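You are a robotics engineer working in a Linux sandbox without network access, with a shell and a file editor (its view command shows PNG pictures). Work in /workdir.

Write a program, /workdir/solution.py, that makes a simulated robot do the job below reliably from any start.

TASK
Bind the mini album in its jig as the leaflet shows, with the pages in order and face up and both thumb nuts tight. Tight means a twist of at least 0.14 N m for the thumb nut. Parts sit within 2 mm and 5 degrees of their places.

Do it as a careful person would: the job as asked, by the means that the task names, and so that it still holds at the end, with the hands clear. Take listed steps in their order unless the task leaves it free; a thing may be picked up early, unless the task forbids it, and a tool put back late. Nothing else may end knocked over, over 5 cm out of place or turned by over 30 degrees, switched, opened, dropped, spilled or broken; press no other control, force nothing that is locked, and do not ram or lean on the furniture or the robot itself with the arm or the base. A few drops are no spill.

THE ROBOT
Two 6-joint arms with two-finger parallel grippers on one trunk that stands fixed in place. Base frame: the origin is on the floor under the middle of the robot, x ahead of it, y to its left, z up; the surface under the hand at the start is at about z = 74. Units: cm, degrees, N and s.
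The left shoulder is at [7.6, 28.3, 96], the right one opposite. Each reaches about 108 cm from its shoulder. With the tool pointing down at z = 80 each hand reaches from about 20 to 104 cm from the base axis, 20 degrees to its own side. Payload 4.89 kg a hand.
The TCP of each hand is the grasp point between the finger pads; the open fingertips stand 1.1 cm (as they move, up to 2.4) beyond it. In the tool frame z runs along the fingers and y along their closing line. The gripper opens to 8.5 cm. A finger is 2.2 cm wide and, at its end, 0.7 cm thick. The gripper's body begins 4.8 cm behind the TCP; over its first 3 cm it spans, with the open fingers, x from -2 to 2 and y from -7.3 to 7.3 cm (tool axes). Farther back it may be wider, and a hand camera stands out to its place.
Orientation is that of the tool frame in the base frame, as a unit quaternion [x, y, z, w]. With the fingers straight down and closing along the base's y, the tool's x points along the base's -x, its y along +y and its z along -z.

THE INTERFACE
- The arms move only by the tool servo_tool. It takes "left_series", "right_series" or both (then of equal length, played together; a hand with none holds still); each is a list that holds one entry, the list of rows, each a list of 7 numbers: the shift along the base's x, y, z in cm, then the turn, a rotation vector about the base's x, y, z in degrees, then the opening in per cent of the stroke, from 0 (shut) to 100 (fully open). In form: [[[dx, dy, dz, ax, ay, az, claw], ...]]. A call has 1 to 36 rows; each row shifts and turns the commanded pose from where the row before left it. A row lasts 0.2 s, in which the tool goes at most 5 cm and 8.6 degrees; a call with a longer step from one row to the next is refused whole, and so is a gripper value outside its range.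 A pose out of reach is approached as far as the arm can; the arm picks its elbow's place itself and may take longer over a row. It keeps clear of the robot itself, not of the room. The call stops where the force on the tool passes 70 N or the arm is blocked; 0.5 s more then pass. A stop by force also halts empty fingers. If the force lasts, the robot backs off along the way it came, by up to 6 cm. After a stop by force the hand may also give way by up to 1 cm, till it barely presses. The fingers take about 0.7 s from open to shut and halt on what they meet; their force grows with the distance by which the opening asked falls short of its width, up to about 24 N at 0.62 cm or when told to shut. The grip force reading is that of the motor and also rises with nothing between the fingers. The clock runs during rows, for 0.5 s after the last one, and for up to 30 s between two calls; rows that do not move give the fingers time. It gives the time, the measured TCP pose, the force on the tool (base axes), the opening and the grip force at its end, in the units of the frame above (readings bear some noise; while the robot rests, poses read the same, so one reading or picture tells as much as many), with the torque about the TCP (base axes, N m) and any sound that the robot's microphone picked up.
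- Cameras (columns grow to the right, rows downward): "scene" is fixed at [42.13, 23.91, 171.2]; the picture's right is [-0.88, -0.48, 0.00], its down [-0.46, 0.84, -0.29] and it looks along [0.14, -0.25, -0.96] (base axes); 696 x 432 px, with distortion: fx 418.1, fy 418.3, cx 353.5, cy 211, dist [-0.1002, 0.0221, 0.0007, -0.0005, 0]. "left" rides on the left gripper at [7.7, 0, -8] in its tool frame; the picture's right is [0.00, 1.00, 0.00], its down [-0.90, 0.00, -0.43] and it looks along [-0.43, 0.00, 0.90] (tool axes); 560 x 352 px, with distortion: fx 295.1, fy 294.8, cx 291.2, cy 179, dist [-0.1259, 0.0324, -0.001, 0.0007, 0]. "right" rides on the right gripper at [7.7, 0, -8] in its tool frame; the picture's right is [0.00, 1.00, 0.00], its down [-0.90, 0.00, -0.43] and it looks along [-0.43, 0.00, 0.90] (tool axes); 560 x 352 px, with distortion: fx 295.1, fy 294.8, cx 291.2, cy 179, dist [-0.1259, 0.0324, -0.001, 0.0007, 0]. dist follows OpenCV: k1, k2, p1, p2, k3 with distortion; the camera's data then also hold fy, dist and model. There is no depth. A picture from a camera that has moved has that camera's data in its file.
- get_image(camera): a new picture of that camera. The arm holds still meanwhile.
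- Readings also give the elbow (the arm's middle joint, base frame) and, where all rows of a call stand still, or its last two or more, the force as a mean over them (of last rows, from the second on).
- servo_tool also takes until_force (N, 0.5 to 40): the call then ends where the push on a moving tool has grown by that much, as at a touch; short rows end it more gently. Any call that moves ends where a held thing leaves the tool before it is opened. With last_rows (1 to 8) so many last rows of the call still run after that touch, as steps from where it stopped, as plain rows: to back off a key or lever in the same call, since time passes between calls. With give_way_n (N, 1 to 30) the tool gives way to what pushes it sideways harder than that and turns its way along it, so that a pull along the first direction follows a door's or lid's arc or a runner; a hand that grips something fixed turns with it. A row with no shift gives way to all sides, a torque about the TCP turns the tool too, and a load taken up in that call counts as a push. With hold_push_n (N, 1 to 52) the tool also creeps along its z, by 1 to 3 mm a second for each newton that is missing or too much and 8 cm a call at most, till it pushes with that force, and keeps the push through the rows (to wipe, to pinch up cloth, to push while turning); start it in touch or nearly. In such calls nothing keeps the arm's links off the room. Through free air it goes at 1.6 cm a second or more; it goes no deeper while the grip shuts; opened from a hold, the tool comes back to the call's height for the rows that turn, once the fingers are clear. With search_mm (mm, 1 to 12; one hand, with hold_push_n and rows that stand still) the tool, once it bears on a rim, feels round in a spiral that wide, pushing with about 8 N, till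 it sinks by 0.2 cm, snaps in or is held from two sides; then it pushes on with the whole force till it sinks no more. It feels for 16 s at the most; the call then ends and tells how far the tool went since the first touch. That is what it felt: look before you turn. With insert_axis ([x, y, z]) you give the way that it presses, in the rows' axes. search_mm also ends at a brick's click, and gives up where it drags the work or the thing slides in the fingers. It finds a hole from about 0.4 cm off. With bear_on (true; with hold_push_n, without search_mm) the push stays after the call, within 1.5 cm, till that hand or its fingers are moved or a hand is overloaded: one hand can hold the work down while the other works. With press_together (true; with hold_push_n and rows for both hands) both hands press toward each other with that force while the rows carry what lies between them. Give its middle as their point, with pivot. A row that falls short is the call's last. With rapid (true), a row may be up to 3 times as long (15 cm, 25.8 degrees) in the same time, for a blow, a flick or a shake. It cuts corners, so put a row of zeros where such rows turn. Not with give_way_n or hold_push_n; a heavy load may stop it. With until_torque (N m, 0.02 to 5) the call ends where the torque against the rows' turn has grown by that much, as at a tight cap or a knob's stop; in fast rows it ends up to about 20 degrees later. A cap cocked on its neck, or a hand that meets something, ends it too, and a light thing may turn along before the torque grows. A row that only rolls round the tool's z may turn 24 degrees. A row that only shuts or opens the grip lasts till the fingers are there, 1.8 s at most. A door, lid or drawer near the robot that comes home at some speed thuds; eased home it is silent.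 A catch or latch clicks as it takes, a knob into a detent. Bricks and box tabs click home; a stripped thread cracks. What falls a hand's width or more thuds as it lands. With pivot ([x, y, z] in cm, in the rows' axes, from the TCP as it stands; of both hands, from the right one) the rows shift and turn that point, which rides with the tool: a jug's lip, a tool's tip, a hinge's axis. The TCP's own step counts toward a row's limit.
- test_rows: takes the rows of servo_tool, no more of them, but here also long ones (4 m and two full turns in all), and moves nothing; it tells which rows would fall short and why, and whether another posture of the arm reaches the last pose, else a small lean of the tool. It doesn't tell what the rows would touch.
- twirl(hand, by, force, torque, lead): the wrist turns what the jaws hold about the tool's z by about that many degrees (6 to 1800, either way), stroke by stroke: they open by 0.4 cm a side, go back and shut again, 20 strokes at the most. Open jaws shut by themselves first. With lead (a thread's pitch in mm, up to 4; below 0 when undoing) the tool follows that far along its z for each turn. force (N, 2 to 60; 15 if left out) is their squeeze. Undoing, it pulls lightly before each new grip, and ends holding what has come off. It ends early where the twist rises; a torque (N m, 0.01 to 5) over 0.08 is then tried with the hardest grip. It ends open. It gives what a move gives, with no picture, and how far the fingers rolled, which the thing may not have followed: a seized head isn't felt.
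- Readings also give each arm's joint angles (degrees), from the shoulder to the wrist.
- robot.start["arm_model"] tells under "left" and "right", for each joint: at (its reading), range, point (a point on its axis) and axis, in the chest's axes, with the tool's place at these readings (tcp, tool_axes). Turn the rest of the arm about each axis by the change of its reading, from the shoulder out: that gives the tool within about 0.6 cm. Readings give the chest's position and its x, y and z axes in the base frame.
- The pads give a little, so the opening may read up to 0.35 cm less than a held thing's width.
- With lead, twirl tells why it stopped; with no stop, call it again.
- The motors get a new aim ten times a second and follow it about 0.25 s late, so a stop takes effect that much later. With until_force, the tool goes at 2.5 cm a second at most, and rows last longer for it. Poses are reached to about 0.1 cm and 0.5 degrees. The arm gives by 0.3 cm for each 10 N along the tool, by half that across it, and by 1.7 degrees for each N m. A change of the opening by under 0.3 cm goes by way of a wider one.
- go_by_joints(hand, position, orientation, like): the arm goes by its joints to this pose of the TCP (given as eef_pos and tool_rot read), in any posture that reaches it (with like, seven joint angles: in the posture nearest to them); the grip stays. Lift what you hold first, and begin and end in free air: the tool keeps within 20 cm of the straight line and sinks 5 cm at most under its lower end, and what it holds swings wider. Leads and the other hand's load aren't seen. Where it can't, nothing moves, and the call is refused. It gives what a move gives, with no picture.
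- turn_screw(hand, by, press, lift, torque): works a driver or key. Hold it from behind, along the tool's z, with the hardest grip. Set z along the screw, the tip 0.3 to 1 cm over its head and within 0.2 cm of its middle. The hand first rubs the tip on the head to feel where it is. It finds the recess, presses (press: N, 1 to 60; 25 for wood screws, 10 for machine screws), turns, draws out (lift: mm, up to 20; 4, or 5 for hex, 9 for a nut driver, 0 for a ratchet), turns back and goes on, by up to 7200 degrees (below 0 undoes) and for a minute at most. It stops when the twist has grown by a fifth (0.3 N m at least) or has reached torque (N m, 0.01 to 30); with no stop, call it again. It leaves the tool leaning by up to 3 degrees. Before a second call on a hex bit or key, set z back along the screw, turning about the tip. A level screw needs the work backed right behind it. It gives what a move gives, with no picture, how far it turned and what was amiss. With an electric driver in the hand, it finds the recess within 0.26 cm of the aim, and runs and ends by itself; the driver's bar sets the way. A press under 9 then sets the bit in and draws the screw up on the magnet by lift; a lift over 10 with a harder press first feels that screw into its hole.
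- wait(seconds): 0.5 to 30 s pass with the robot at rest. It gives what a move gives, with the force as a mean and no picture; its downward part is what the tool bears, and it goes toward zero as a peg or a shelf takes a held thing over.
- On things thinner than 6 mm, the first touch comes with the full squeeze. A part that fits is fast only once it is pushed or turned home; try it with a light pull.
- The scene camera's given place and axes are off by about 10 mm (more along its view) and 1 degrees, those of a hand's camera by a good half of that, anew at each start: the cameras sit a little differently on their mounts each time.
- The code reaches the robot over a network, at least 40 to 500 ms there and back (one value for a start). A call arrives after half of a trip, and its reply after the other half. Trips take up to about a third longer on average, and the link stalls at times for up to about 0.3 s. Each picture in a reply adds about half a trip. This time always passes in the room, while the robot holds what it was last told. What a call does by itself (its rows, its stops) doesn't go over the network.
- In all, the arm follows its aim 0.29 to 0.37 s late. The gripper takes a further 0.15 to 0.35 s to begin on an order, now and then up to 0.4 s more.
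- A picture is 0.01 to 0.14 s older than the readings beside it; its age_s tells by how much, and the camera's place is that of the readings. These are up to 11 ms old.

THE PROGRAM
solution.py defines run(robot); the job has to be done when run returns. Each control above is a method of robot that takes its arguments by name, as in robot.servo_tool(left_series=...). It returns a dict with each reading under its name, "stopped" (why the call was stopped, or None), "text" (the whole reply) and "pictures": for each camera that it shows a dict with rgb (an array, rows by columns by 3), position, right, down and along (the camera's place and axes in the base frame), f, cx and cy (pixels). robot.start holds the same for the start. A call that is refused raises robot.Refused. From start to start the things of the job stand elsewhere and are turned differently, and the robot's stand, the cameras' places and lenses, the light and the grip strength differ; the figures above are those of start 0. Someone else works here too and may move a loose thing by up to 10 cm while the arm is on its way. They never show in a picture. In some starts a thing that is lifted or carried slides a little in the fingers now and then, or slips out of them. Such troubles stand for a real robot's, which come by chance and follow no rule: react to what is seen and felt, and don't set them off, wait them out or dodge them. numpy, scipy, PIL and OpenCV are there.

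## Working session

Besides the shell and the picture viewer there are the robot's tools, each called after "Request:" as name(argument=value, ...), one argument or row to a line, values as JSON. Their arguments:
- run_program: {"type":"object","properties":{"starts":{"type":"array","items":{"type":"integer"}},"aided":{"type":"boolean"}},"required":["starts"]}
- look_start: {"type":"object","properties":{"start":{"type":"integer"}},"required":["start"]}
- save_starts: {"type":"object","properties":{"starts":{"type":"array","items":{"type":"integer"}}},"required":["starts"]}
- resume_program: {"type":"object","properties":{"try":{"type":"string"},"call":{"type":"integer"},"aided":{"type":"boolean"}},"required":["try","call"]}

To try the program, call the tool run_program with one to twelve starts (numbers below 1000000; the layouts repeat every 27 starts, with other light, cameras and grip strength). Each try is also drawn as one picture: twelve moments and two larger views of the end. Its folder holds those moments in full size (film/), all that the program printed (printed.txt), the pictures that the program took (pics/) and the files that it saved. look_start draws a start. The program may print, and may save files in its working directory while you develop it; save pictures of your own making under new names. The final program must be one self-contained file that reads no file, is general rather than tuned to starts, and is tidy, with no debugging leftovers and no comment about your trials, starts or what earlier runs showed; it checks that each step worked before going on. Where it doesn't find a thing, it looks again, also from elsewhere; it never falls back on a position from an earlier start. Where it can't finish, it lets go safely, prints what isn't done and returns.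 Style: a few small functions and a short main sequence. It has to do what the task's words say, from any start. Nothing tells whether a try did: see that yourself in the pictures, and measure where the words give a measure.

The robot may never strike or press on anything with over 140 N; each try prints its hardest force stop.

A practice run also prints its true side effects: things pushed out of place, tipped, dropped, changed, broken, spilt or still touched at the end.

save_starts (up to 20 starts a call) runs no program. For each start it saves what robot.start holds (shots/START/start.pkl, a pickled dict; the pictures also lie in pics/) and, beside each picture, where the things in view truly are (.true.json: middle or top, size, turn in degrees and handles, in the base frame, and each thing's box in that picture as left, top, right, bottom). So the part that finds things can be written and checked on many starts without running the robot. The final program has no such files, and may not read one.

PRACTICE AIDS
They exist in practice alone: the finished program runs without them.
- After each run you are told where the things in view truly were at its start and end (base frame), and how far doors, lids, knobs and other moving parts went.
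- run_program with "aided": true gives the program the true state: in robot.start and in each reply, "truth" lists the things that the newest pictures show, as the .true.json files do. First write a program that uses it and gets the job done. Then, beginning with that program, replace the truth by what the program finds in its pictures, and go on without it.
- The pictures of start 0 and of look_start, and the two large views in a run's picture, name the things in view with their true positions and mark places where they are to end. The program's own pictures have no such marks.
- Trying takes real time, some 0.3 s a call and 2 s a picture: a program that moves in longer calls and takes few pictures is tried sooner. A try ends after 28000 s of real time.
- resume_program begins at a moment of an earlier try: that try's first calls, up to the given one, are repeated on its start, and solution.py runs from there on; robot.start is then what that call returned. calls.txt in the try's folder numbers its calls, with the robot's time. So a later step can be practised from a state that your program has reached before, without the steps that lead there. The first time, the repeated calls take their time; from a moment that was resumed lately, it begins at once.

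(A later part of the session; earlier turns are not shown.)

```bash
cd /workdir; cat src/d_job.py
```

```text
# ---------------------------------------------------------------- finding things

TRAVEL_Z = 83.0     # TCP height at which empty fingers pass over the posts
SPARE_REACH = 1.2
ATTEMPTS = 14


def note(*words):
    pass


class Bench:
    """What is known of the work: the jig, the stack in it and where loose parts were last seen."""

    def __init__(self, robot):
        self.robot = robot
        self.hands = [Hand(robot, "right"), Hand(robot, "left")]
        self.jig = None
        self.board = {}     # the back board's pose as each hand's camera measures it
        self.stack = []
        self.nuts_on = []
        self.seen = {kind: [] for kind in (*LEAFLET_ORDER, NUT)}
        self.overviews = []
        self.busy = None

    def use(self, hand):
        """Clears the other hand out of the way."""
        if self.busy is not hand:
            park(self.hands[self.hands[0] is hand])
        self.busy = hand

    def top(self, hand):
        """The top face of the stack."""
        return raised(self.board[hand], sum(part.thickness for part in self.stack))

    def seat(self, hand, kind):
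        """Where the next part is to lie."""
        return self.top(hand) @ pose((0, BOARD.hole_y - kind.hole_y, kind.thickness))

    def table(self, hand):
        return self.board[hand][2, 3] - BOARD.thickness - REST_HEIGHT

    def ground(self, hand, points):
        """The height of the table, the jig or the stack under each point."""
        boxes, top = list(JIG_BOXES), -BOARD.thickness
        for part in (BOARD, *self.stack):
            top, middle = top + part.thickness, BOARD.hole_y - part.hole_y
            boxes.append((0, part.length / 2, middle - part.width / 2, middle + part.width / 2, top))
            if part.picture:
                boxes.append((0, *part.picture, top + part.picture_height))
        x, y, _ = np.moveaxis(apply(inverse(self.board[hand]), points), -1, 0)
        return np.max([np.where((inner <= abs(x)) & (abs(x) < outer) & (near < y) & (y < far),
                                self.board[hand][2, 3] + top, self.table(hand))
                       for inner, outer, near, far, top in boxes], 0)

    def post_top(self, hand):
        return self.board[hand][2, 3] + POST_HEIGHT

    def on_tip(self, hand, post):
        """The pose of a nut that just touches the tip of a post (0 or 1)."""
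        return self.board[hand] @ pose(holes(BOARD)[post] + (0, 0, POST_HEIGHT + NUT.thickness))

    def on_cover(self, hand, post):
        return self.top(hand) @ pose(holes(BOARD)[post] + (0, 0, NUT.thickness))

    def is_loose(self, kind, part):
        """Whether a sighting lies on the mat's part of the table and is not something already bound."""
        ahead, aside = part[:2, 3] - self.jig[:2, 3]
        bound = kind is NUT and any(apart(part, done) < 3.0 for done in self.nuts_on)
        return -22 < ahead < 22.5 and abs(aside) < 42 and not bound


def travel(hand, goal, opening=None):
    """Moves the empty hand to a pose, rising over the work on the way."""
    way, hand.aim = [goal], hand.tool
    if apart(hand.aim, goal) > 1.0 or abs(yaw_of(goal @ inverse(hand.aim))) > 10:
        ends = [raised(end, max(0.0, TRAVEL_Z - end[2, 3])) for end in (hand.aim, goal)]
        way = [end for end, low in zip(ends, (hand.aim, goal)) if low[2, 3] < TRAVEL_Z - 0.5] + way
    if not hand.move(*way, opening=opening, step=4.5, still=1):
        raise Trouble(f"the {hand.side} arm was stopped on its way: {hand.stopped}")


def park(hand):
    travel(hand, level((52, 36 * hand.sign, 97), 0) @ FINGERS_DOWN)


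def view(hand, target, yaw, height, tilt=0.0):
    """A tool pose from which the hand's camera sees a point."""
    tool = level(np.add(target, (0, 0, height)), yaw) @ FINGERS_DOWN
    return hand.leaned(turned(tool, tilt * tool[:3, 1], target), target)


def scene_shot(bench):
    shot = Shot(bench.robot.get_image(camera="scene")["pictures"]["scene"])
    shot.balance_on_mat(*(((75, 0), 25) if bench.jig is None else (bench.jig[:2, 3], 15)))
    return shot


def find_jig(bench):
    """Looks with the scene camera, then with the arms drawn aside, then with each hand from above."""
    def shots():
        yield scene_shot(bench)
        for hand in bench.hands:
            park(hand)
        yield scene_shot(bench)
        for hand in bench.hands:
            bench.use(hand)
            travel(hand, view(hand, (72, 10 * hand.sign, TABLE_Z), 0, 28), STROKE)
            shot = hand.look()
            shot.balance_on_mat((75, 0), 25)
            yield shot

    for shot in shots():
        found = match(shot, BOARD, level((75, 0, TABLE_Z + REST_HEIGHT + BOARD.thickness), 0), 35, least=0.55)
        if found:
            return found[0][1]
    raise Trouble("the jig with the back board was not found")


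def measure_jig(bench, hand):
    """Views the back board from several sides; that gives its pose and the true place of the hand's camera."""
    bench.use(hand)
    own = -90 * hand.sign
    for extra in (0, 2):
        shots, boards = [], []
        for aside, yaw, height, tilt in ((12, 0, 15, 8), (-5, 0, 10, 0), (0, -0.7 * own, 8, 0), (0, 0, 8, 24),
                                         (5, 0, 7, 0), (0, own / 2, 8, -12), (0, own, 10, 22), (0, own, 7, 0)):
            centre = bench.jig[:3, 3]
            travel(hand, view(hand, centre + (0, aside * hand.sign, 0), yaw, height + extra, tilt), STROKE)
            shot = hand.look()
            if not shots:
                shot.balance_on_mat(centre, 15)
                hand.gain = shot.gain
            found = match(shot, BOARD, level(centre, 0), 6, least=0.5)
            if found:
                shots.append(shot)
                boards.append(found[0][1])
        if len(shots) < 7:
            continue
        first = holes_first(shots[-1], BOARD, refine(shots[-1], BOARD, boards[-1], (2, 2, 1, 2, 2, 5))[0])
        boards = [board if board[:3, 0] @ first[:3, 0] > 0 else board @ level((0, 0, 0), 180) for board in boards]
        hand.mount, board, error = calibrate(shots, boards)
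        note("mount", hand.side, V(inverse(CAMERA_MOUNT) @ hand.mount), P(board), round(error, 2))
        if error < 0.6:
            bench.jig = bench.board[hand] = board
            return
    raise Trouble(f"the {hand.side} camera could not measure the jig")


def sightings(bench, shot, kind, least=0.45):
    plane = level((*bench.jig[:2, 3], TABLE_Z + 1.4), 0)
    return [part for _, part in match(shot, kind, plane, 42, least=least) if bench.is_loose(kind, part)]


def overview(bench, hand, ahead, aside, height):
    bench.use(hand)
    travel(hand, view(hand, bench.jig[:3, 3] + (ahead, aside * hand.sign, 0), 0, height), STROKE)
    return hand.look()


def search_shots(bench):
    """New pictures of the mat, from one place after another."""
    first = bench.busy or bench.hands[0]
    for place in ((-10, 14, 24), (5, 14, 20), (8, 2, 14), (8, 26, 14), (-12, 26, 14), (-14, 2, 14)):
        for hand in sorted(bench.hands, key=lambda hand: hand is not first):
            yield overview(bench, hand, *place)


def guesses(bench, kind):
    """Places to look for a part: where it was last seen, then what new pictures show."""
    while bench.seen[kind]:
        yield bench.seen[kind].pop(0)
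    for shot in search_shots(bench):
        yield from sightings(bench, shot, kind)
    for shot in search_shots(bench):
        yield from sightings(bench, shot, EDGEWISE, 0.6) if kind is SPACER else sightings(bench, shot, kind, 0.3)


def survey(bench):
    """Measures the jig with both hands and notes where the loose parts lie."""
    bench.jig = find_jig(bench)
    for hand in bench.hands[::-1]:
        measure_jig(bench, hand)
        for place in ((5, 17, 20), (-11, 14, 24)):
            bench.overviews.append(overview(bench, hand, *place))
            for kind, known in bench.seen.items():
                if len(known) < (LEAFLET_ORDER + (NUT, NUT)).count(kind) or kind in (SPACER, NUT):
                    known += [part for part in sightings(bench, bench.overviews[-1], kind)
                              if part[1, 3] * hand.sign > -8 and all(apart(part, other) > 3 for other in known)]
    bench.seen[SPACER].sort(key=lambda part: -part[0, 3])
    for kind, known in bench.seen.items():
        note(kind.name, *map(P, known))


def reach_over(hand, part):
    """By how much the arm could still stretch with its fingers pointing down just above a part."""
    return hand.spare_reach(level(part[:3, 3] + (0, 0, 3.5), 0) @ FINGERS_DOWN)


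def grip_yaw(bench, hand, part):
    """The tool's yaw that shuts the fingers across a part, with the camera on the hand's own side at the jig."""
    return yaw_of(part) + (180 if np.sin(np.radians(yaw_of(bench.jig))) * hand.sign > 0 else 0)


def upright_spacer(bench, part):
    """A spacer is the same from both ends: take it the way round that lies nearer to the jig's."""
    return part if part[:3, 0] @ bench.jig[:3, 0] > 0 else part @ level((0, 0, 0), 180)


def best_match(bench, shot, kind, target):
    """The sighting of a loose part that fits best and lies nearest to where it is expected."""
    expected = level(target, 0)
    found = [fit for fit in match(shot, kind, expected, 11, least=0.35) if bench.is_loose(kind, fit[1])]
    return max(found, key=lambda fit: fit[0] - 0.1 * apart(fit[1], expected))[1] if found else None


def locate_flat(bench, hand, kind, guess):
    """Measures a loose page, spacer or cover from close by. Gives None if it is not there."""
    table = bench.table(hand)
    for _ in range(3):
        guess = upright_spacer(bench, guess) if kind is SPACER else guess
        target = (*guess[:2, 3], table + REST_HEIGHT + kind.thickness)
        travel(hand, view(hand, target, grip_yaw(bench, hand, guess), 7), min(STROKE, kind.width + 3.0))
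        shot = hand.look()
        part = best_match(bench, shot, kind, target)
        if part is None:
            return None
        part, agree = measure(shot, kind, part, (0.8, 0.8, 1.4, 20, 10, 6))
        part = holes_first(shot, kind, part) if kind is PINK else upright_spacer(bench, part) if kind is SPACER else part
        if apart(part, guess) < 3.0 and part[:3, 0] @ guess[:3, 0] > 0.9:
            break
        guess = part
    for top in (table + kind.thickness, target[2]):
        if abs(part[2, 3] - top) < 0.3 and tilt_of(part) < 3:
            part, agree = refine(shot, kind, level((*part[:2, 3], top), yaw_of(part)), (1, 1, 0.01, 0.01, 0.01, 5), (4, 2.5))
    fit = fitness(shot, kind, [part])[0]
    note("look", kind.name, P(part), round(agree, 2), round(float(fit), 2))
    above_table = apply(part, outline(kind)[0])[:, 2].min() > table - 0.2
    return part if agree > (0.7 if kind is SPACER else 0.5) and fit > 0.55 and above_table else None


def locate_fallen_spacer(bench, hand, guess):
    """Measures a spacer that may lie at any height and roll, from above and both sides. Gives None if it is not there."""
    guess = upright_spacer(bench, level((*guess[:2, 3], bench.table(hand) + REST_HEIGHT), yaw_of(guess)))
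    shots = []
    for aside in (0, -8, 8):
        travel(hand, view(hand, apply(guess, (0, aside, 0)), grip_yaw(bench, hand, guess), 8), STROKE)
        shots.append(hand.look())
    part = fallen_spacer(shots, guess)
    if part is None or part[2, 3] < bench.table(hand) - 0.3:
        return None
    sunk = np.percentile(bench.ground(hand, apply(part, outline(SPACER)[0])), 70) + SPACER.thickness - part[2, 3]
    note("look spacer", P(raised(part, sunk) if tilt_of(part) < 1 and sunk > -0.4 else part), 1, 1)
    return upright_spacer(bench, raised(part, sunk) if tilt_of(part) < 1 and -0.4 < sunk < 0.5 else part)


def locate_lying_nut(hand, shots, middle):
    """Measures a nut that lies on its side, with one more look straight at one end."""
    face = lying_nut(shots, middle)
    if silhouette_fit(shots, face) > 0.6:
        middle = apply(face, (0, 0, -NUT.thickness / 2))
        travel(hand, view(hand, middle, heading(-face[:2, 2]), 5, -15), STROKE)
        shots = shots + [hand.look()]
        face = lying_nut(shots, middle)
    note("lying", P(face), round(heading(face[:2, 2])), round(silhouette_fit(shots, face), 2))
    return closed_end(shots[-1], face) if silhouette_fit(shots, face) > 0.6 else None


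def locate_nut(bench, hand, guess):
    """Measures a loose nut from two sides, which also gives its height. Gives None if it is not there."""
    shots, tops = [], []
    for aside in (7, 0):
        target = (*guess[:2, 3], bench.table(hand) + NUT.thickness)
        travel(hand, view(hand, np.add(target, (0, aside * hand.sign, 0)), 0, 8), STROKE)
        shots.append(hand.look())
        guess = best_match(bench, shots[-1], NUT, target)
        if guess is None:
            return None
        tops.append(refine(shots[-1], NUT, guess, (1, 1, 1, 0.01, 0.01, 0.01), (8, 4, 2.5))[0][:3, 3])
    nut, agree = refine(shots[-1], NUT, pose(triangulate(shots, tops)), (1, 1, 0.02, 0.01, 0.01, 0.01), (4, 2.5))
    fit = silhouette_fit(shots, nut)
    note("look", NUT.name, P(nut), round(agree, 2), round(float(fit), 2))
    height = nut[2, 3] - target[2]
    if any(apart(nut, bench.on_tip(hand, post)) < 1.0 for post in (0, 1)):
        return None
    if agree < (0.5 if fit > 0.85 else 0.7) or height < -0.4:
        return locate_lying_nut(hand, shots, nut[:3, 3])
    return closed_end(shots[-1], raised(nut, -height) if height < 0.3 else nut)


def find(bench, kind, preferred=()):
    """A loose part, as measured by the nearer hand or by a preferred one that reaches it."""
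    for guess in guesses(bench, kind):
        able = [hand for hand in preferred if reach_over(hand, guess) > SPARE_REACH]
        hand = max(able or bench.hands, key=lambda hand: reach_over(hand, guess))
        bench.use(hand)
        part = locate_nut(bench, hand, guess) if kind is NUT else locate_flat(bench, hand, kind, guess)
        if kind is SPACER and (part is None or tilt_of(part) > 0.5 or apart(part, bench.jig) < 14):
            part = locate_fallen_spacer(bench, hand, guess if part is None else part)
        if part is not None:
            return hand, part
    raise Trouble(f"no loose {kind.name} was found")


def clutter(shots, frame, half_length, half_width):
    """The share of a rectangle on the table that the pictures do not show to be bare mat."""
    x, y = np.meshgrid(np.arange(-half_length, half_length + 0.1, 0.5), np.arange(-half_width, half_width + 0.1, 0.5))
    points = apply(frame, np.stack([x, y, 0 * x], -1))
    shown, taken = False, False
    for shot in shots:
        pixels = shot.project(points)
        shown |= shot.sees(pixels)
        taken |= shot.sees(pixels) & (shot.sample(shot.hsv[..., 0], pixels) < 170)
    return np.mean(taken | ~shown)


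def free_spot(bench, hand, kind, takers, attitude):
    """The nearest bare place that the hand reaches in this attitude and at which a taker can point straight down.

    Gives the place and the tool's pose just above it."""
< truncated lines 323-482 >
    spot, tool = free_spot(bench, hand, kind, takers, attitude)
    travel(hand, tool)
    hand.move(raised(tool, -3.0), step=0.5, until_force=2.5)
    state("laid", hand)
    if hand.width < EDGEWISE.width:  # a spacer on its edge, which one finger now tips over
        hand.grip(2.0)
        low = raised(hand.aim, bench.table(hand) + 0.8 - lowest_fingertip(hand.aim, 2.0))
        hand.move(low, low @ pose((0, 2.0, 0)), step=0.5, until_force=4)
    let_go(hand)
    bench.seen[kind].insert(0, spot)


def recover(bench, hand, kind, takers):
    """Frees the hand after a mishap. Tells whether it still had the part and has laid it down."""
    try:
        if not hand.is_empty():
            lay_down(bench, hand, kind, takers, hand.aim)
            return True
    except Trouble as trouble:
        note("TROUBLE", trouble)
        if not hand.is_empty():
            raise
    let_go(hand)
    return False


def look_round(bench, hand, kind):
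    """Notes anew where parts of a kind lie, the nearest to the hand first."""
    place = hand.aim
    found = sightings(bench, overview(bench, hand, -3, 10, 20), kind)
    others = [part for part in bench.seen[kind] if all(apart(part, other) > 3 for other in found)]
    bench.seen[kind] = sorted(found, key=lambda part: apart(part, place)) + others


# ---------------------------------------------------------------- pages, spacers and cover

def thread(bench, hand, kind, held):
    """Carries the held part over the posts, lowers it along them and lets go just above its seat."""
    seat = bench.seat(hand, kind)
    entry = raised(seat, bench.post_top(hand) + kind.thickness - seat[2, 3])
    hover = entry @ inverse(held)
    carry(hand, kind, raised(hover, 0.7 + max(0.0, bench.post_top(hand) - lowest_fingertip(hover, kind.width))))
    held = in_hand(hand, kind, held)
    start = hand.leaned(raised(entry, 0.3) @ inverse(held), apply(entry, (0, kind.hole_y, 0.3)), 0.6)
    seated = raised(start, seat[2, 3] - entry[2, 3] - 0.3)
    obstacle = seat[2, 3] - kind.thickness + (bench.stack[-1].picture_height if bench.stack else 0)
    gap = max(0.1, obstacle + 0.15 - lowest_fingertip(seated, kind.width + 0.5))
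    note("gap", round(gap, 2), round(tilt_of(start), 1), round(hand.spare_reach(start), 1))
    if tilt_of(start) > 28 or tilt_of(start @ held) > 6 or gap > entry[2, 3] - seat[2, 3] - 0.35:
        raise Trouble(f"the {kind.name} cannot be threaded in this grip")
    hand.move(start, step=1.0, still=1)
    hand.home_in(start)
    if not hand.work_down(raised(seated, gap)) and hand.tool[2, 3] > start[2, 3] - 0.75:
        raise Trouble(f"the holes of the {kind.name} miss the posts")
    let_go(hand)


def on_posts(bench, hand, kind, part):
    """Whether both holes of a part are at the posts."""
    posts = apply(bench.board[hand], holes(BOARD))
    return np.linalg.norm((apply(part, holes(kind)) - posts)[:, :2], axis=1).max() < 0.5


def press_down(hand, place):
    """Pushes down on a place with the shut fingertips. Tells whether they got down to its height."""
    tool = level(place[:3, 3], yaw_of(place) + 90) @ FINGERS_DOWN @ pose((0, 0, -fingertip(0)))
    tool = hand.leaned(raised(tool, 4.0), place[:3, 3] + (0, 0, 4.0))
    travel(hand, tool, 0.0)
    home = hand.work_down(raised(tool, place[2, 3] + 0.1 - lowest_fingertip(tool, 0)))
    hand.move(tool, step=1.5)
    return home


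def look_at_stack(bench, hand, kind):
    """The pose of the part if it is on both posts, or else None."""
    seat = bench.seat(hand, kind)
    travel(hand, view(hand, seat[:3, 3], 0, 7, -15), STROKE)
    shot = hand.look()
    heights = np.arange(-1.5, 3.0, 0.1)
    fits = fitness(shot, kind, [raised(seat, height) for height in heights])
    height = heights[fits > fits.max() - 0.02].mean()
    note("scan", round(height, 2), round(float(fits.max()), 2))
    if fits.max() > 0.75 and -0.45 < height < 0.25:
        return seat
    part, agree = refine(shot, kind, seat, (0.05, 0.05, 0.5, 5, 5, 1), (8, 4, 2.5))
    if agree < 0.65:
        part, agree = measure(shot, kind, raised(seat, 0.8), (0.3, 0.3, 1.0, 15, 6, 2))
    fit = fitness(shot, kind, [part])[0]
    note("stack", V(inverse(seat) @ part), round(agree, 2), round(float(fit), 2))
    return part if agree > 0.45 and fit > 0.55 and on_posts(bench, hand, kind, part) else None


def settle(bench, hand, kind):
    """Tells whether the part now lies flat on the stack, after pressing it down where it hangs on the posts."""
    spine = bench.seat(hand, kind) @ pose((0, kind.hole_y, 0))
    pressed = False
    for _ in range(5):
        part = look_at_stack(bench, hand, kind)
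        if part is None:
            break
        first, second = apply(part, holes(kind))[:, 2] - spine[2, 3]
        if pressed or max(first, second) < 0.38:
            return True
        if abs(second - first) > 0.7:  # jammed askew, so the higher end goes first
            press_down(hand, spine @ pose((np.sign(second - first) * (HOLE_X + 1.4), 0, max(0.0, min(first, second)))))
        else:
            pressed = press_down(hand, spine)
    return False


def bring(bench, hand, kind, part, repeats):
    """Threads a part onto the posts and tells so, or else only moves it to where it is better to grip."""
    shape = kind
    if kind is SPACER and abs(part[2, 1]) > 0.8:
        shape, part = EDGEWISE, part @ pose(rotvec=(-90 * np.sign(part[2, 1]), 0, 0)) @ pose((0, 0, SPACER.width / 2))
    tool = plan_grip(bench, hand, shape, part) if repeats % 3 < 2 else None
    if tool is None:
        bench.seen[kind].insert(0, sweep(bench, hand, shape, part, ways_out(bench, hand, shape, part)[repeats % 2]))
        return False
    held = pick(hand, shape, part, tool)
    if hand.width < EDGEWISE.width:
        lay_down(bench, hand, kind, [hand], level((0, 0, 0), grip_yaw(bench, hand, bench.jig)) @ FINGERS_DOWN)
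        return False
    thread(bench, hand, kind, held)
    return True


def add_to_stack(bench, kind):
    """Gets a part onto the posts, from wherever it lies or falls."""
    tried = []
    for _ in range(ATTEMPTS):
        hand, part = find(bench, kind)
        repeats = sum(apart(part, earlier) < 0.7 for earlier in tried)
        tried.append(part)
        try:
            if (repeats or not on_posts(bench, hand, kind, part)) and not bring(bench, hand, kind, part, repeats):
                continue
        except Trouble as trouble:
            note("TROUBLE", trouble)
            if recover(bench, hand, kind, [hand]):
                continue
        if settle(bench, hand, kind):
            bench.stack.append(kind)
            return
        look_round(bench, hand, kind)
    raise Trouble(f"the {kind.name} did not get onto the posts")


# ---------------------------------------------------------------- thumb nuts

NUT_GRIP = 1.0      # depth of the fingertips below the nut's top
NUT_TORQUE = 0.19   # N m; what is asked of the wrist
NUT_TIGHT = 0.15    # N m; what will do where the pads slip first
HALF_STROKE = 143   # degrees
NUT_OPEN, NUT_LIGHT = NUT.width + 0.9, NUT.width - 0.35


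def nut_tool(nut, yaw=0.0):
    return level(nut[:3, 3] + (0, 0, fingertip(NUT.width) - NUT_GRIP), yaw) @ FINGERS_DOWN


def nut_grip(hand, nut):
    """The tool's pose for a loose nut; for one that is far off it leans away from the shoulder."""
    tips = nut[:3, 3] - (0, 0, NUT_GRIP)
    tool = hand.leaned(nut_tool(nut, heading(hand.outward(nut))), tips, SPARE_REACH)
    return raised(tool, 0.6 * (tips[2] - lowest_fingertip(tool, NUT.width)))


def turn_over(bench, hand, nut, takers):
    """Gives a fallen nut a quarter turn: from its head onto its side, or from its side onto its foot."""
    middle, lying = apply(nut, (0, 0, -NUT.thickness / 2)), tilt_of(nut) > 45
    tool = level(middle, heading(-nut[:2, 2] if lying else hand.outward(nut))) @ FINGERS_DOWN
    tool = hand.leaned(tool @ pose(rotvec=(0, -25, 0)) @ pose((0, 0, 0.4 - fingertip(NUT.width))), middle, SPARE_REACH)
    ground = middle[2] - (NUT.width if lying else NUT.thickness) / 2
    pick(hand, NUT, nut, raised(tool, max(0.0, ground + 0.2 - lowest_fingertip(tool, NUT.width))))
    lay_down(bench, hand, NUT, takers, level(middle, 90 * hand.sign) @ FINGERS_DOWN @ pose(rotvec=(0, 55, 0)))


def touch_down(hand, tool):
    """Lines the hand up just above a pose, lowers it until it bears and gives the height reached."""
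    above = raised(tool, 0.4)
    hand.move(raised(hand.aim, above[2, 3] - hand.aim[2, 3]), step=0.25, until_force=3)
    hand.move(above)
    hand.home_in(above)
    hand.move(raised(tool, -0.9), step=0.25, until_force=3)
    state("touch %.2f" % (hand.tool[2, 3] - tool[2, 3]), hand)
    if hand.is_empty():
        raise Trouble("the thumb nut has left the fingers")
    return hand.tool[2, 3]


def set_on_post(bench, hand, post, held):
    """Feels for the place where the held nut sinks onto a post, and starts its thread under a light push.

    The pads keep the nut midway between them, but it may have slid along them."""
    tool = nut_tool(bench.on_tip(hand, post)) @ pose((-held[0, 3], 0, 0))
    carry(hand, NUT, raised(tool, 1.1))
    places = [shifted(tool, (x, y, 0)) for x, y in ((0, 0), (0.2, 0), (-0.2, 0), (0, 0.15), (0, -0.15), (0.4, 0), (-0.4, 0))]
    heights = []
    for place in places:
        heights.append(touch_down(hand, place))
        if heights[-1] < tool[2, 3] - 0.25:
            break
    else:
        touch_down(hand, places[np.argmin(heights)])
    hand.roll(hand.middle_yaw - HALF_STROKE, NUT_LIGHT, hold_push_n=2, until_torque=0.1)
    state("sunk %.2f" % (hand.tool[2, 3] - tool[2, 3]), hand)
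    let_go(hand)


def run_down(hand):
    """Spins the nut down its thread in long strokes with a light grip, until it begins to bear."""
    for stroke in range(9):
        free = hand.roll(hand.middle_yaw - HALF_STROKE, NUT_LIGHT, until_torque=0.1)
        state("stroke %d yaw %.0f T %s t %.0f" % (stroke, hand.lean_and_yaw(hand.tool)[3], hand.reply[hand.side + "_wrist_torque"], hand.reply["t"]), hand)
        if not free:
            return
        hand.roll(hand.middle_yaw + HALF_STROKE, NUT_OPEN)


def tighten(hand):
    """Twists the nut by small steps with the hardest grip, lets go and tells whether it took the torque."""
    hand.roll(0, NUT_OPEN)
    hand.grip(0)
    most = 0.0
    for yaw in range(-12, -121, -12):
        free = hand.roll(yaw, 0, step=4.1, until_torque=max(0.03, NUT_TORQUE - hand.twist))
        most = max(most, hand.twist if free else NUT_TORQUE)
        state("twist %d %.2f %d g %s" % (yaw, hand.twist, free, hand.reply[hand.side + "_grasp_force"]), hand)
        if most > NUT_TORQUE - 0.02:
            break
    let_go(hand)
    return most >= NUT_TIGHT


def nudge(hand, edge):
    """Pushes an edge back to its place, with the side of the shut fingers. The edge's x axis points outward."""
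    yaw = (yaw_of(edge) + 90) % 180 - 90
    end = hand.leaned(level(edge[:3, 3] + 0.4 * edge[:3, 0], yaw) @ FINGERS_DOWN @ pose((0, 0, -fingertip(0))), edge[:3, 3])
    start = shifted(end, 2.2 * edge[:3, 0])
    travel(hand, raised(start, 3.5), 0.0)
    if hand.move(start, step=0.5, until_force=3):
        hand.move(end, step=0.1, until_force=2.5)
        state("x nudge", hand)
    hand.move(start, raised(start, 3.5), step=1.0)


def look_at_album(bench, hand, post):
    """A picture of a post, taken once the album lies flat in its jig and rides on none of the corner blocks."""
    cover = bench.top(hand)
    edges = [level((0, 0, 0), yaw) @ pose((size / 2, 0, -1.2)) for yaw, size in
             ((0, COVER.length), (90, COVER.width), (180, COVER.length), (270, COVER.width))]
    for _ in range(4):
        travel(hand, view(hand, bench.on_cover(hand, post)[:3, 3], 0, 4), NUT.width + 3)
        shot = hand.look()
        seen, agree = refine(shot, COVER, cover, (0.3, 0.3, 0.3, 5, 3, 2))
        note("album", V(inverse(cover) @ seen), round(agree, 2))
        if seen[2, 3] < cover[2, 3] + 0.2 or tilt_of(seen) < 2:
            return shot
        nudge(hand, cover @ max(edges, key=lambda edge: (seen @ edge)[2, 3]))
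    raise Trouble("the album does not lie flat in its jig")


def nut_gap(bench, hand, post):
    """How far the nut on a post stands above the cover, or None if no nut is seen there."""
    seat, shot = bench.on_cover(hand, post), look_at_album(bench, hand, post)
    nut, agree = refine(shot, NUT, seat, (0.05, 0.05, 0.6, 0.01, 0.01, 0.01))
    fits = fitness(shot, NUT, [raised(seat, height) for height in (0, 0.5, 1.0)])
    note("nut", V(inverse(seat) @ nut), round(agree, 2), fitness(shot, NUT, [nut]), fits)
    return None if fits.max() < 0.45 else nut[2, 3] - seat[2, 3] if agree > 0.45 else 0.5 * fits.argmax()


def reach_round(bench, hand, post):
    """Brings the open fingers down round the nut on a post."""
    bench.use(hand)
    tool = nut_tool(bench.on_cover(hand, post))
    travel(hand, raised(tool, 2.0), NUT_OPEN)
    hand.home_in(raised(tool, 2.0), 0.1)
    if not hand.move(tool, step=0.5, until_force=4):
        raise Trouble("the fingers do not pass round the thumb nut")
    hand.home_in(tool, 0.08)


def start_nut(bench, post):
    """Brings a loose nut onto a post. Gives the hand that did it."""
    spare = {hand: hand.spare_reach(nut_tool(bench.on_tip(hand, post))) for hand in bench.hands}
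    turners = [hand for hand in bench.hands if spare[hand] >= min(SPARE_REACH, max(spare.values()))]
    for _ in range(ATTEMPTS):
        hand, nut = find(bench, NUT, turners)
        try:
            if nut[2, 2] < 0.7:
                turn_over(bench, hand, nut, turners)
                continue
            held = pick(hand, NUT, nut, nut_grip(hand, nut))
            if hand not in turners or tilt_of(hand.aim) > 0.5:
                lay_down(bench, hand, NUT, turners, hand.aim)
                continue
            set_on_post(bench, hand, post, held)
        except Trouble as trouble:
            note("TROUBLE", trouble)
            if recover(bench, hand, NUT, turners):
                continue
        if hand in turners and nut_gap(bench, hand, post) is not None:
            return hand
        look_round(bench, hand, NUT)
    raise Trouble("no thumb nut got onto the post")


def fasten(bench, post):
    """Screws a nut onto a post until it is tight and seen to bear on the cover. Gives the hand that did it."""
    gap = None
    for _ in range(3):
        if gap is None:
            hand = start_nut(bench, post)
        reach_round(bench, hand, post)
        run_down(hand)
        tight = tighten(hand)
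        gap = nut_gap(bench, hand, post)
        if tight and gap is not None and gap < 0.2:
            bench.nuts_on.append(bench.on_cover(hand, post))
            return hand
    raise Trouble("a thumb nut does not get tight")


def retighten(bench, hand, post):
    """The second nut may take load off the first, so that one is tried again."""
    reach_round(bench, hand, post)
    if not tighten(hand):
        raise Trouble("the first thumb nut does not get tight")
```

```bash
cd /workdir; cat src/e_main.py; cat dev.py; cat full.py; cat exp11.py; cat exp10.py
```

```text
# ---------------------------------------------------------------- the job

def clear_away(bench):
    """Lowers anything still held until it bears on something, lets go and draws both hands back."""
    for hand in bench.hands:
        try:
            if not hand.is_empty():
                hand.move(raised(hand.aim, TABLE_Z - lowest_fingertip(hand.aim, hand.width)), step=0.5, until_force=3)
                let_go(hand)
            park(hand)
        except (Trouble, bench.robot.Refused) as trouble:
            print(f"The {hand.side} hand could not be drawn back: {trouble}")


def run(robot):
    bench = Bench(robot)
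    try:
        survey(bench)
        for kind in LEAFLET_ORDER:
            add_to_stack(bench, kind)
        hands = [fasten(bench, post) for post in (0, 1)]
        retighten(bench, hands[0], 0)
        print("The album is bound and both thumb nuts are tight.")
    except (Trouble, robot.Refused) as trouble:
        missing = [kind.name for kind in (*LEAFLET_ORDER, NUT, NUT)][len(bench.stack) + len(bench.nuts_on):]
        print(f"Stopped because {trouble}. Not done: {', '.join(missing) or 'the last tightening'}.")
    clear_away(bench)


# ---- development only
import pickle as _pk, time as _time, traceback as _tb
np.set_printoptions(precision=2, suppress=True, linewidth=200)
LOG = []; TRUTH = [None]
_look = Hand.look
def _look2(self):
    s = _look(self)
    import sys
    LOG.append(dict(who=sys._getframe(1).f_code.co_name, side=self.side, picture=s.picture, tool=s.tool, mount=self.mount, gain=self.gain, width=self.width, truth=TRUTH[0]))
    return s
Hand.look = _look2
def P(f):
    return '[%.2f %.2f %.2f | %.1f t%.1f]' % (*f[:3, 3], yaw_of(f), tilt_of(f))
def V(f):
    return '%s %s' % (f[:3, 3], rotvec_of(f))
NOTES = []
def say(*w): NOTES.append(' '.join(map(str, w)))
def state(tag, h):
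    say(tag, h.tool[:3, 3], 'F', h.force, 'w', h.width, (h.stopped or '')[:90])
def save():
    _pk.dump(LOG, open('log.pkl', 'wb')); open('notes.txt', 'w').write('\n'.join(NOTES) + '\n')
def note(*w):
    say(*w)

    if LOG: LOG[-1].setdefault('notes', []).append(' '.join(map(str, w)))

CALLS = [0]
SNAPS = {}
class Counted:
    def __init__(self, robot): self._r = robot; self.start = robot.start; self.Refused = robot.Refused
    def __getattr__(self, name):
        f = getattr(self._r, name)
        def call(**kw):
            CALLS[0] += 1
            r = f(**kw); TRUTH[0] = r.get('truth') or TRUTH[0]
            return r
        return call
def mark(bench, label):
    for o in bench.overviews: o.masks = {}
    ix = {h: i for i, h in enumerate(bench.hands)}
    d = dict(hands=[{k: v for k, v in vars(h).items() if k != 'robot'} for h in bench.hands],
             board={ix[h]: b for h, b in bench.board.items()}, busy=ix.get(bench.busy),
             stack=[k.name for k in bench.stack], seen={k.name: list(v) for k, v in bench.seen.items()},
             rest={k: v for k, v in vars(bench).items() if k not in ('robot', 'hands', 'board', 'busy', 'stack', 'seen', 'overviews')},
             over=[(o.picture, o.tool, o.camera, o.gain, o.hidden) for o in bench.overviews])
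    SNAPS[CALLS[0]] = _pk.dumps(d)
    say('MARK', CALLS[0], label)
def restore(robot, run, call):
    d = _pk.loads(_pk.load(open(f'/workdir/runs/{run}/snaps.pkl', 'rb'))[call])
    CALLS[0] = call
    kinds = {k.name: k for k in (*LEAFLET_ORDER, NUT, BOARD)}
    bench = Bench.__new__(Bench); bench.robot = robot; bench.hands = []
    for v in d['hands']:
        h = Hand.__new__(Hand); vars(h).update(v); h.robot = robot; bench.hands.append(h)
    bench.board = {bench.hands[i]: b for i, b in d['board'].items()}
    bench.busy = None if d['busy'] is None else bench.hands[d['busy']]
    bench.stack = [kinds[n] for n in d['stack']]; bench.seen = {kinds[n]: v for n, v in d['seen'].items()}
    vars(bench).update(d['rest']); bench.overviews = []
    for pic, tool, cam, gain, hid in d['over']:
        o = Shot(pic, cam, gain); o.tool = tool; o.hidden = hid; bench.overviews.append(o)
    return bench
real_run = run
def _marked(f, label):
    def g(bench, *a):
        mark(bench, '%s %s t=%.0f cpu=%.0f' % (label, getattr(a[0], 'name', a[0]), max(h.reply.get('t', 0) for h in bench.hands), _time.process_time()))
        return f(bench, *a)
    return g
add_to_stack, fasten = _marked(add_to_stack, 'add'), _marked(fasten, 'fasten')
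def go_on(bench):
    for kind in LEAFLET_ORDER[len(bench.stack):]: add_to_stack(bench, kind)
    hands = [fasten(bench, post) for post in (0, 1)[len(bench.nuts_on):]]
    clear_away(bench)
def run(robot):
    try: main(Counted(robot))
    except Exception: print(_tb.format_exc())
    finally:
        save(); _pk.dump(SNAPS, open('snaps.pkl', 'wb'))

def main(robot):
    if RESUME: go_on(restore(robot, *RESUME))
    else: real_run(robot)
class Dropped(Exception): pass
def main(robot):
    global carry
    rng = np.random.default_rng(int(abs(robot.start['right_eef_pos'][0] * 100 + robot.start['right_force'][0] * 1000)))
    plain = carry; left = [0]; others = []
    def dropping(hand, kind, goal):
        if left[0] == 0: return plain(hand, kind, goal)
        left[0] -= 1
        u = max(0.0, rng.uniform(-0.25, 1))
        off = np.array([rng.uniform(1, 9) if kind is SPACER else rng.uniform(-9, 4), 11 * hand.sign, 0]) * u
        goal = shifted(goal, off + (*rng.uniform(-0.25, 0.25, 2), 0))
        goal = hand.leaned(turned(goal, (0, 0, u * rng.uniform(-15, 15)), goal[:3, 3]), goal[:3, 3])
        plain(hand, kind, goal)
        old = hand.opening
        hand.grip(min(STROKE, hand.width + 1.5)); hand.grip(old)
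        mark(bench, 'dropped')
        note('x DROP', kind.name, '%.0f %.0f %.0f' % tuple(hand.tool[:3, 3] - bench.jig[:3, 3]))
        raise Dropped(hand)
    carry = dropping
    f = Bench.is_loose
    Bench.is_loose = lambda b, k, p: f(b, k, p) and (k.colour != 'dark' or apart(p, b.jig) < 18 or not others)
    bench = Bench(robot); survey(bench)
    for kind, n in ((RED, 0), (SPACER, 5)):
        left[0] = n
        while True:
            try:
                add_to_stack(bench, kind); break
            except Dropped as d:
                hand = d.args[0]; let_go(hand); others.append(1)
                if settle(bench, hand, kind): bench.stack.append(kind); break
                bench.seen[SPACER] = []
                look_round(bench, hand, kind)
            except Trouble as t:
                print('FAILED', t, left[0]); return
    print('ok', left[0])
def main(robot):
    global carry
    rng = np.random.default_rng(int(abs(robot.start['right_eef_pos'][0] * 100 + robot.start['right_force'][0] * 1000)))
    plain = carry; done = set(); holder = {}
    def dropping(hand, kind, goal):
        bench = holder['bench']; key = len(bench.stack) + len(bench.nuts_on)
        if key in done or kind is NUT or rng.random() < 0.2:
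            done.add(key); return plain(hand, kind, goal)
        done.add(key)
        start = hand.aim
        share = max(0.0, 1 - (kind.length / 2 + HOLE_X + 2.5) / max(apart(start, goal), 0.1))
        climb = shifted(start, np.r_[share * (goal - start)[:2, 3], max(0.0, goal[2, 3] - start[2, 3])])
        climb = hand.leaned(climb, climb[:3, 3])
        goal = shifted(goal, (*rng.uniform(-0.3, 0.3, 2), 0))
        first, second = hand.rows(start, climb, 3.0), hand.rows(climb, goal, 1.0)
        n = min(len(second), int(rng.integers(1, len(second) + 4)))
        old = hand.opening
        hand.send((first + second[:n])[:36]); hand.aim = hand.tool
        hand.grip(min(STROKE, hand.width + 1.5)); hand.grip(old)
        note('x DROP', kind.name, '%.0f %.0f %.0f' % tuple(hand.tool[:3, 3] - bench.jig[:3, 3]))
        raise Trouble('dropped')
    carry = dropping
    init = Bench.__init__
    def init2(self, robot): init(self, robot); holder['bench'] = self
    Bench.__init__ = init2
    if RESUME:
        holder['bench'] = restore(robot, *RESUME); go_on(holder['bench'])
    else: real_run(robot)
```

```bash
cd /workdir; sed -n 316,490p src/d_job.py; cat fs.py; cat ed.py
```

```text
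    return np.mean(taken | ~shown)


def free_spot(bench, hand, kind, takers, attitude):
    """The nearest bare place that the hand reaches in this attitude and at which a taker can point straight down.

    Gives the place and the tool's pose just above it."""
    tips = pose(apply(attitude, (0, 0, fingertip(hand.width))))
    low = raised(attitude, TABLE_Z + 2.0 - lowest_fingertip(attitude, hand.width))
    room = np.array([kind.length, kind.width]) / 2 + ((11, 3) if tilt_of(attitude) > 45 else 2)
    spots = [level((*(bench.jig[:2, 3] + (ahead, aside)), TABLE_Z), yaw_of(bench.jig))
             for ahead in range(-20, 17, 2) for aside in range(-30, 31, 2)]
    for spot in sorted(spots, key=lambda spot: apart(spot, tips)):
        tool = shifted(low, (*(spot - tips)[:2, 3], 0))
        if (min(hand.spare_reach(tool), max(reach_over(taker, spot) for taker in takers)) > SPARE_REACH + 1.5
                and clutter(bench.overviews, spot, *room) < 0.01):
            return spot, tool
    raise Trouble("there is no free place on the mat")


# ---------------------------------------------------------------- handling parts

DEPTH = 0.4     # of the fingertips below a flat part
SWEEP = 5.0


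def grips(bench, hand, kind, part):
    """The tool's poses for a flat part from which its seat can be reached as well, the squarest and most central first.

    With each comes how far the shallower fingertip reaches past the part's top edge."""
    seat = raised(bench.seat(hand, kind), 4.5)
    straight = level((0, 0, 0), grip_yaw(bench, hand, part) - yaw_of(part)) @ FINGERS_DOWN
    bank = np.degrees(np.arcsin(part[2, 1]))
    choices = sorted(product(range(-24, 25, 2), range(-20, 21, 2), range(-4, 5)),
                     key=lambda grip: np.hypot(grip[0] * max(1.0, kind.width / 2.5), grip[1]) + 3 * abs(grip[2]))
    for roll, pitch, along in choices:
        skew = kind.width / 2 * abs(np.sin(np.radians(roll)))
        depth = kind.thickness + max(DEPTH, skew + 0.1)
        tool = (level(apply(part, (along, 0, 0)), yaw_of(part)) @ pose(rotvec=(bank + roll, pitch, 0)) @ straight
                @ pose((0, 0, depth - fingertip(kind.width))))
        if skew < 0.75 and all(hand.spare_reach(end) > SPARE_REACH for end in (raised(tool, 2), seat @ inverse(part) @ tool)):
            yield tool, depth - skew + 0.8 * abs((inverse(tool) @ part)[2, 0])


def plan_grip(bench, hand, kind, part):
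    """The best grip at which the fingers get at a flat part's edges where it lies, or None."""
    for play in (0.8, 0.35):
        for tool, bite in grips(bench, hand, kind, part):
            under = bench.ground(hand, fingertips(tool, kind.width, play))
            blocked = max(0.0, np.max(under - fingertips(tool, kind.width)[:, 2]) / -tool[2, 2])
            if bite - blocked > 0.08:
                note("lean", *np.round(rotvec_of(inverse(level((0, 0, 0), grip_yaw(bench, hand, part)) @ FINGERS_DOWN) @ tool)[:2]), round((inverse(tool) @ part)[0, 3]), round(bite - blocked, 2))
                return tool @ pose((0, 0, -max(0.0, blocked - 0.1)))
    return None


def pick(hand, kind, part, tool):
    """Comes down on a part along the fingers, grips it and lifts it clear; gives its pose in the tool's frame."""
    above = tool @ pose((0, 0, -kind.thickness - DEPTH - 1.0))
    travel(hand, above @ pose((0, 0, -2.5)), kind.width + 1.3)
    if hand.move(above, step=0.5, until_force=3):
        hand.home_in(above, 0.15)
    state("above %s" % (hand.tool[:3, 3] - above[:3, 3]), hand)
    if not hand.move(tool, step=0.5, until_force=3):
        state("touch", hand)
        narrow = kind.width + 0.6
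        hand.move(raised(hand.aim, fingertip(narrow) - fingertip(hand.opening)), opening=narrow, still=1)
        hand.move(tool, step=0.3, until_force=3)
        state("touch again", hand)
    if hand.tool[2, 3] > tool[2, 3] + kind.thickness + DEPTH:
        raise Trouble(f"the fingers do not get down to the {kind.name}")
    hand.grip(max(0.0, kind.width - 0.8))
    if kind is SPACER and hand.is_empty():  # it may have tipped onto its edge
        hand.grip(0)
    state("grip", hand)
    if hand.width > kind.width + 0.25:
        let_go(hand)
        raise Trouble(f"the fingers have caught more than the {kind.name}")
    held = inverse(hand.tool) @ part
    hand.move(raised(hand.aim, 1.5 if kind is NUT else 1.5 + 0.12 * tilt_of(part)), step=1.0)
    if hand.is_empty():
        raise Trouble(f"the grip on the {kind.name} failed")
    return held


def pusher(bench, hand, kind, part, axis):
    """The tool's pose for sliding a part along an axis of its own, and whether the shut fingertips get behind its edge."""
    half, flat = abs(axis) @ (kind.length / 2, kind.width / 2, 0), level((0, 0, 0), yaw_of(part))
    for behind in (1.1 + 0.4 * abs(axis[0]), -min(half, 1.2)):
        place = apply(part, -half * axis) - behind * apply(flat, axis)
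        tool = level(place, grip_yaw(bench, hand, part)) @ FINGERS_DOWN @ pose((0, 0, -fingertip(0)))
        if bench.ground(hand, fingertips(tool, 0, 0.2)).max() < place[2] - 0.1:
            break
    return hand.leaned(tool, place), behind > 0


def ways_out(bench, hand, kind, part):
    """The part's own axes, those first along which it can be pushed freely toward bare mat within reach."""
    x, y = np.mgrid[-1:1:25j, -1:1:13j]
    body = apply(part, np.stack([x * kind.length / 2, y * kind.width / 2, 0 * x - kind.thickness], -1))
    flat = level((*part[:2, 3], TABLE_Z), yaw_of(part))

    def drawback(axis):
        way = flat[:3, :3] @ axis
        hits = np.array([bench.ground(hand, body + step * way) > body[..., 2] + 0.2 for step in np.linspace(0, SWEEP, 11)])
        goal, by_edge = shifted(flat, SWEEP * way), pusher(bench, hand, kind, part, axis)[1]
        return (2 * np.mean(np.maximum.accumulate(np.any(hits & ~hits[0], (1, 2))))
                + clutter(bench.overviews, goal, kind.length / 2 + 1, kind.width / 2 + 1.5)
                + 0.2 * max(0.0, SPARE_REACH - reach_over(hand, goal)) + 0.15 * abs(axis[0])
                + (0 if by_edge else 1.2 / max(kind.width, 1.5)))

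    axes = np.array([(1, 0, 0), (-1, 0, 0), (0, 1, 0), (0, -1, 0)])
    note("x ways", np.round([drawback(axis) for axis in axes], 2))
    return sorted(axes, key=drawback)


def sweep(bench, hand, kind, part, axis):
    """Slides a part that cannot be gripped along one of its axes. Gives the place at which to look for it."""
    way = apply(level((0, 0, 0), yaw_of(part)), axis)
    tool, by_edge = pusher(bench, hand, kind, part, axis)
    travel(hand, raised(tool, 4.0), 0.0)
    hand.move(raised(tool, TABLE_Z - 0.5 - lowest_fingertip(tool, 0)), step=0.5, until_force=2.5)
    state("x down %d" % (2 * by_edge - 1), hand)
    push = 2.5 if by_edge else 6
    hand.move(still=5, hold_push_n=push)
    end = shifted(hand.aim, SWEEP * way)
    if not hand.move(end, step=0.2, hold_push_n=push, until_force=9):  # caught at a step
        state("x caught", hand)
        hand.move(raised(hand.aim, 0.35))
        hand.move(raised(end, hand.aim[2, 3] - end[2, 3]), step=0.5, until_force=5)
    state("x swept", hand)
    hand.move(raised(hand.aim, 3.5), step=1.5)
    return shifted(part, SWEEP / 2 * way)


def carry(hand, kind, goal):
    """Takes the held part to a pose above the posts, staying low until it comes near them."""
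    start = hand.aim
    share = max(0.0, 1 - (kind.length / 2 + HOLE_X + 2.5) / max(apart(start, goal), 0.1))
    climb = shifted(start, np.r_[share * (goal - start)[:2, 3], max(0.0, goal[2, 3] - start[2, 3])])
    hand.move(hand.leaned(climb, climb[:3, 3]), goal, step=3.0, still=1)
    state("carried", hand)
    if hand.stopped:
        raise Trouble(f"the {kind.name} did not reach the posts: {hand.stopped}")


def in_hand(hand, kind, held):
    """Measures where the held part sits in the tool's frame; the pads keep it midway between them."""
    if hand.is_empty():
        raise Trouble(f"the {kind.name} has left the fingers")
    squared = turned(held, (0, 0, -((yaw_of(held) + 90) % 180 - 90)), held[:3, 3])
    shot = hand.look()
    slack = (0.7, 0.2, 0.5, 1.5 * kind.width, 10, 1.5)
    part, agree = measure(shot, kind, shot.tool @ shifted(squared, (0, -held[1, 3], 0)), slack)
    note("held", V(inverse(shot.tool @ held) @ part), round(agree, 2), (inverse(shot.tool) @ part)[:3, 3], hand.width)
    if agree < 0.45:
        raise Trouble(f"the {kind.name} sits badly between the fingers")
    return inverse(shot.tool) @ part


def let_go(hand):
    hand.grip(min(STROKE, hand.width + 1.0))
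    hand.move(raised(hand.aim, 3.5), step=1.5)


def lay_down(bench, hand, kind, takers, attitude):
    """Sets what the hand holds down on the mat, within reach of one of the takers, and notes where it is."""
    spot, tool = free_spot(bench, hand, kind, takers, attitude)
    travel(hand, tool)
    hand.move(raised(tool, -3.0), step=0.5, until_force=2.5)
    state("laid", hand)
    if hand.width < EDGEWISE.width:  # a spacer on its edge, which one finger now tips over
        hand.grip(2.0)
        low = raised(hand.aim, bench.table(hand) + 0.8 - lowest_fingertip(hand.aim, 2.0))
        hand.move(low, low @ pose((0, 2.0, 0)), step=0.5, until_force=4)
import sys,pickle,glob,re
import numpy as np
# per-drop summary of fallen spacers with truth
for r in sorted(glob.glob('/workdir/runs/'+sys.argv[1]+'*')):
    T=open(r+'/notes.txt').read().split('\n'); out=[]; cur=None; jig=None
    LOG=pickle.load(open(r+'/log.pkl','rb'))
    idx=[i for i,e in enumerate(LOG) if any(n.startswith('x strip') for n in e.get('notes',[]))]; k=-1
    for l in T:
        n=[float(x) for x in re.findall(r'-?\d+\.?\d*',l)]
        if l.startswith('mount'): jig=np.array(n[6:8])
        elif l.startswith('MARK') and 'dropped' in l: cur=['@'+l.split()[1]]; out.append(cur)
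        elif cur is None: pass
        elif l.startswith('x strip'): k+=1; cur.append('#%d'%idx[k])
        elif l.startswith('x dark') and not (n[0]>0.6 and n[1]<0.33): cur[-1]+=' rej%.2f/%.2f'%tuple(n)
        elif l.startswith('look spacer ['): cur[-1]+='[%.1f %.1f %.2f y%.0f t%.0f]'%(n[0]-jig[0],n[1]-jig[1],n[2],n[3]%180-180,n[4])
        elif len(cur)<2: pass
        elif l.startswith('lean'): cur[-1]+=' G%d,%d,%d'%tuple(n[:3])
        elif l.startswith('grip'): cur[-1]+=' w%.1f'%n[6]
        elif l.startswith('TROU'): cur[-1]+=' !'+l.split()[2][:4]
        elif l.startswith('x ways'): cur[-1]+=' S'+''.join('rlfn'[i] for i in np.argsort(n)[:2])
        elif l.startswith('x down'): cur[-1]+='-e' if n[0]>0 else '-t'; p=np.array(n[1:4]); cur[-1]+='%.1f'%(p[2]-2.38)
        elif l.startswith('x caught'): cur[-1]+='c'
        elif l.startswith('x swept'): cur[-1]+='>%.1f'%np.hypot(*(np.array(n[:2])-p[:2]))
        elif l.startswith('laid'): cur[-1]+=' laid'
    print('==',r.split('/')[-1],[len(c)-1 for c in out])
    for c in out:
        if len(c)>int(sys.argv[2]): print(' | '.join(c[:int(sys.argv[3])+1]))
def sub(path, old, new):
    s=open(path).read(); assert s.count(old)==1,(path,old,s.count(old)); open(path,'w').write(s.replace(old,new))
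def cut(path, start, end, new=''):
    s=open(path).read(); i=s.index(start); j=s.index(end,i) if end else len(s); open(path,'w').write(s[:i]+new+s[j:])
A,B,C,D,M=['/workdir/src/'+n for n in ('a_geom.py','b_vision.py','c_hand.py','d_job.py','e_main.py')]
```

```bash
cd /workdir; for s in 15 18; do echo == $s; tail -n 12 runs/033_start$s/notes.txt | cut -c1-200; tail -n 3 runs/033_start$s/printed.txt | cut -c1-200; tail -n 7 runs/033_start$s/calls.txt | cut -c1-330; done
```

```text
== 15
grip [93.25  7.09 77.01] F [0.   0.   0.08] w 0.01 
TROUBLE the grip on the spacer strip failed
scan 2.9 -0.04
stack [-2.    0.38  2.61] [-24.83   4.74   1.87] 0.5 0.38
look spacer strip [93.10 3.48 74.30 | -95.2 t0.0] 0.89 0.79
x strip [93.11 3.47 73.95 | -95.3 t9.1] [93.11 3.46 74.01 | -95.4 t0.0] [26.1 25.9]
x dark 0.98 0.13
look spacer [93.11 3.46 74.30 | -95.4 t0.0] 1 1
x ways [1.72 0.78 2.56 2.1 ]
x down 1 [93.45 10.62 76.39] F [-0.4 -0.2  1. ] w 0.0 stopped in row 10 (left hand): the force on the tool changed by as much as was asked; the 
x swept [92.94  5.67 76.43] F [-1.   0.9  3.1] w 0.0 
SHORT [91.77 1.49 82.40 | 84.3 t10.0] [92.76 5.83 81.93 | 84.4 t4.5]
FAILED the left arm was stopped on its way: it fell short 3
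299 535.2 s get_image
300 541.4 s servo_tool
301 544.5 s servo_tool
302 546.4 s servo_tool
303 552.5 s servo_tool
304 554.1 s servo_tool
305 555.8 s servo_tool
== 18
x caught [91.9   5.54 77.08] F [ 1.3 -0.6  0.6] w 0.02 stopped in row 4 (right hand): the force on the tool changed by as much as was asked; the 
x swept [91.85  0.87 77.51] F [-0.3  0.6 -0.8] w 0.02 
look spacer strip [92.17 -0.78 74.25 | -90.6 t0.0] 0.73 0.91
x strip [92.14 -0.76 74.33 | -90.1 t26.8] [92.17 -1.00 74.37 | -90.3 t0.0] [22.3 20.8]
x dark 0.86 0.08
look spacer [92.17 -1.00 74.25 | -90.3 t0.0] 1 1
x ways [1.06 1.83 2.76 2.19]
x down 1 [92.01 -8.15 77.05] F [-0.8  0.4 -0.5] w 0.0 stopped in row 10 (right hand): the force on the tool changed by as much as was asked; the
x caught [92.04 -7.94 77.04] F [ 0.8 -0.2  0.5] w 0.0 stopped in row 3 (right hand): the force on the tool changed by as much as was asked; the 
x swept [91.95 -4.25 77.42] F [-0.1 -0.1 -0.1] w 0.0 
SHORT [92.05 -3.14 80.89 | -90.5 t3.1] [91.71 -4.30 80.91 | -90.5 t3.4]
SHORT [52.00 -36.00 97.00 | 180.0 t0.0] [91.69 -4.30 81.94 | -90.5 t3.5]
FAILED the right arm was stopped on its way: it fell short 4
126 202.1 s servo_tool
127 203.8 s servo_tool
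128 204.8 s servo_tool
129 205.7 s servo_tool
130 208.2 s servo_tool
131 209.6 s servo_tool
132 210.5 s servo_tool
```

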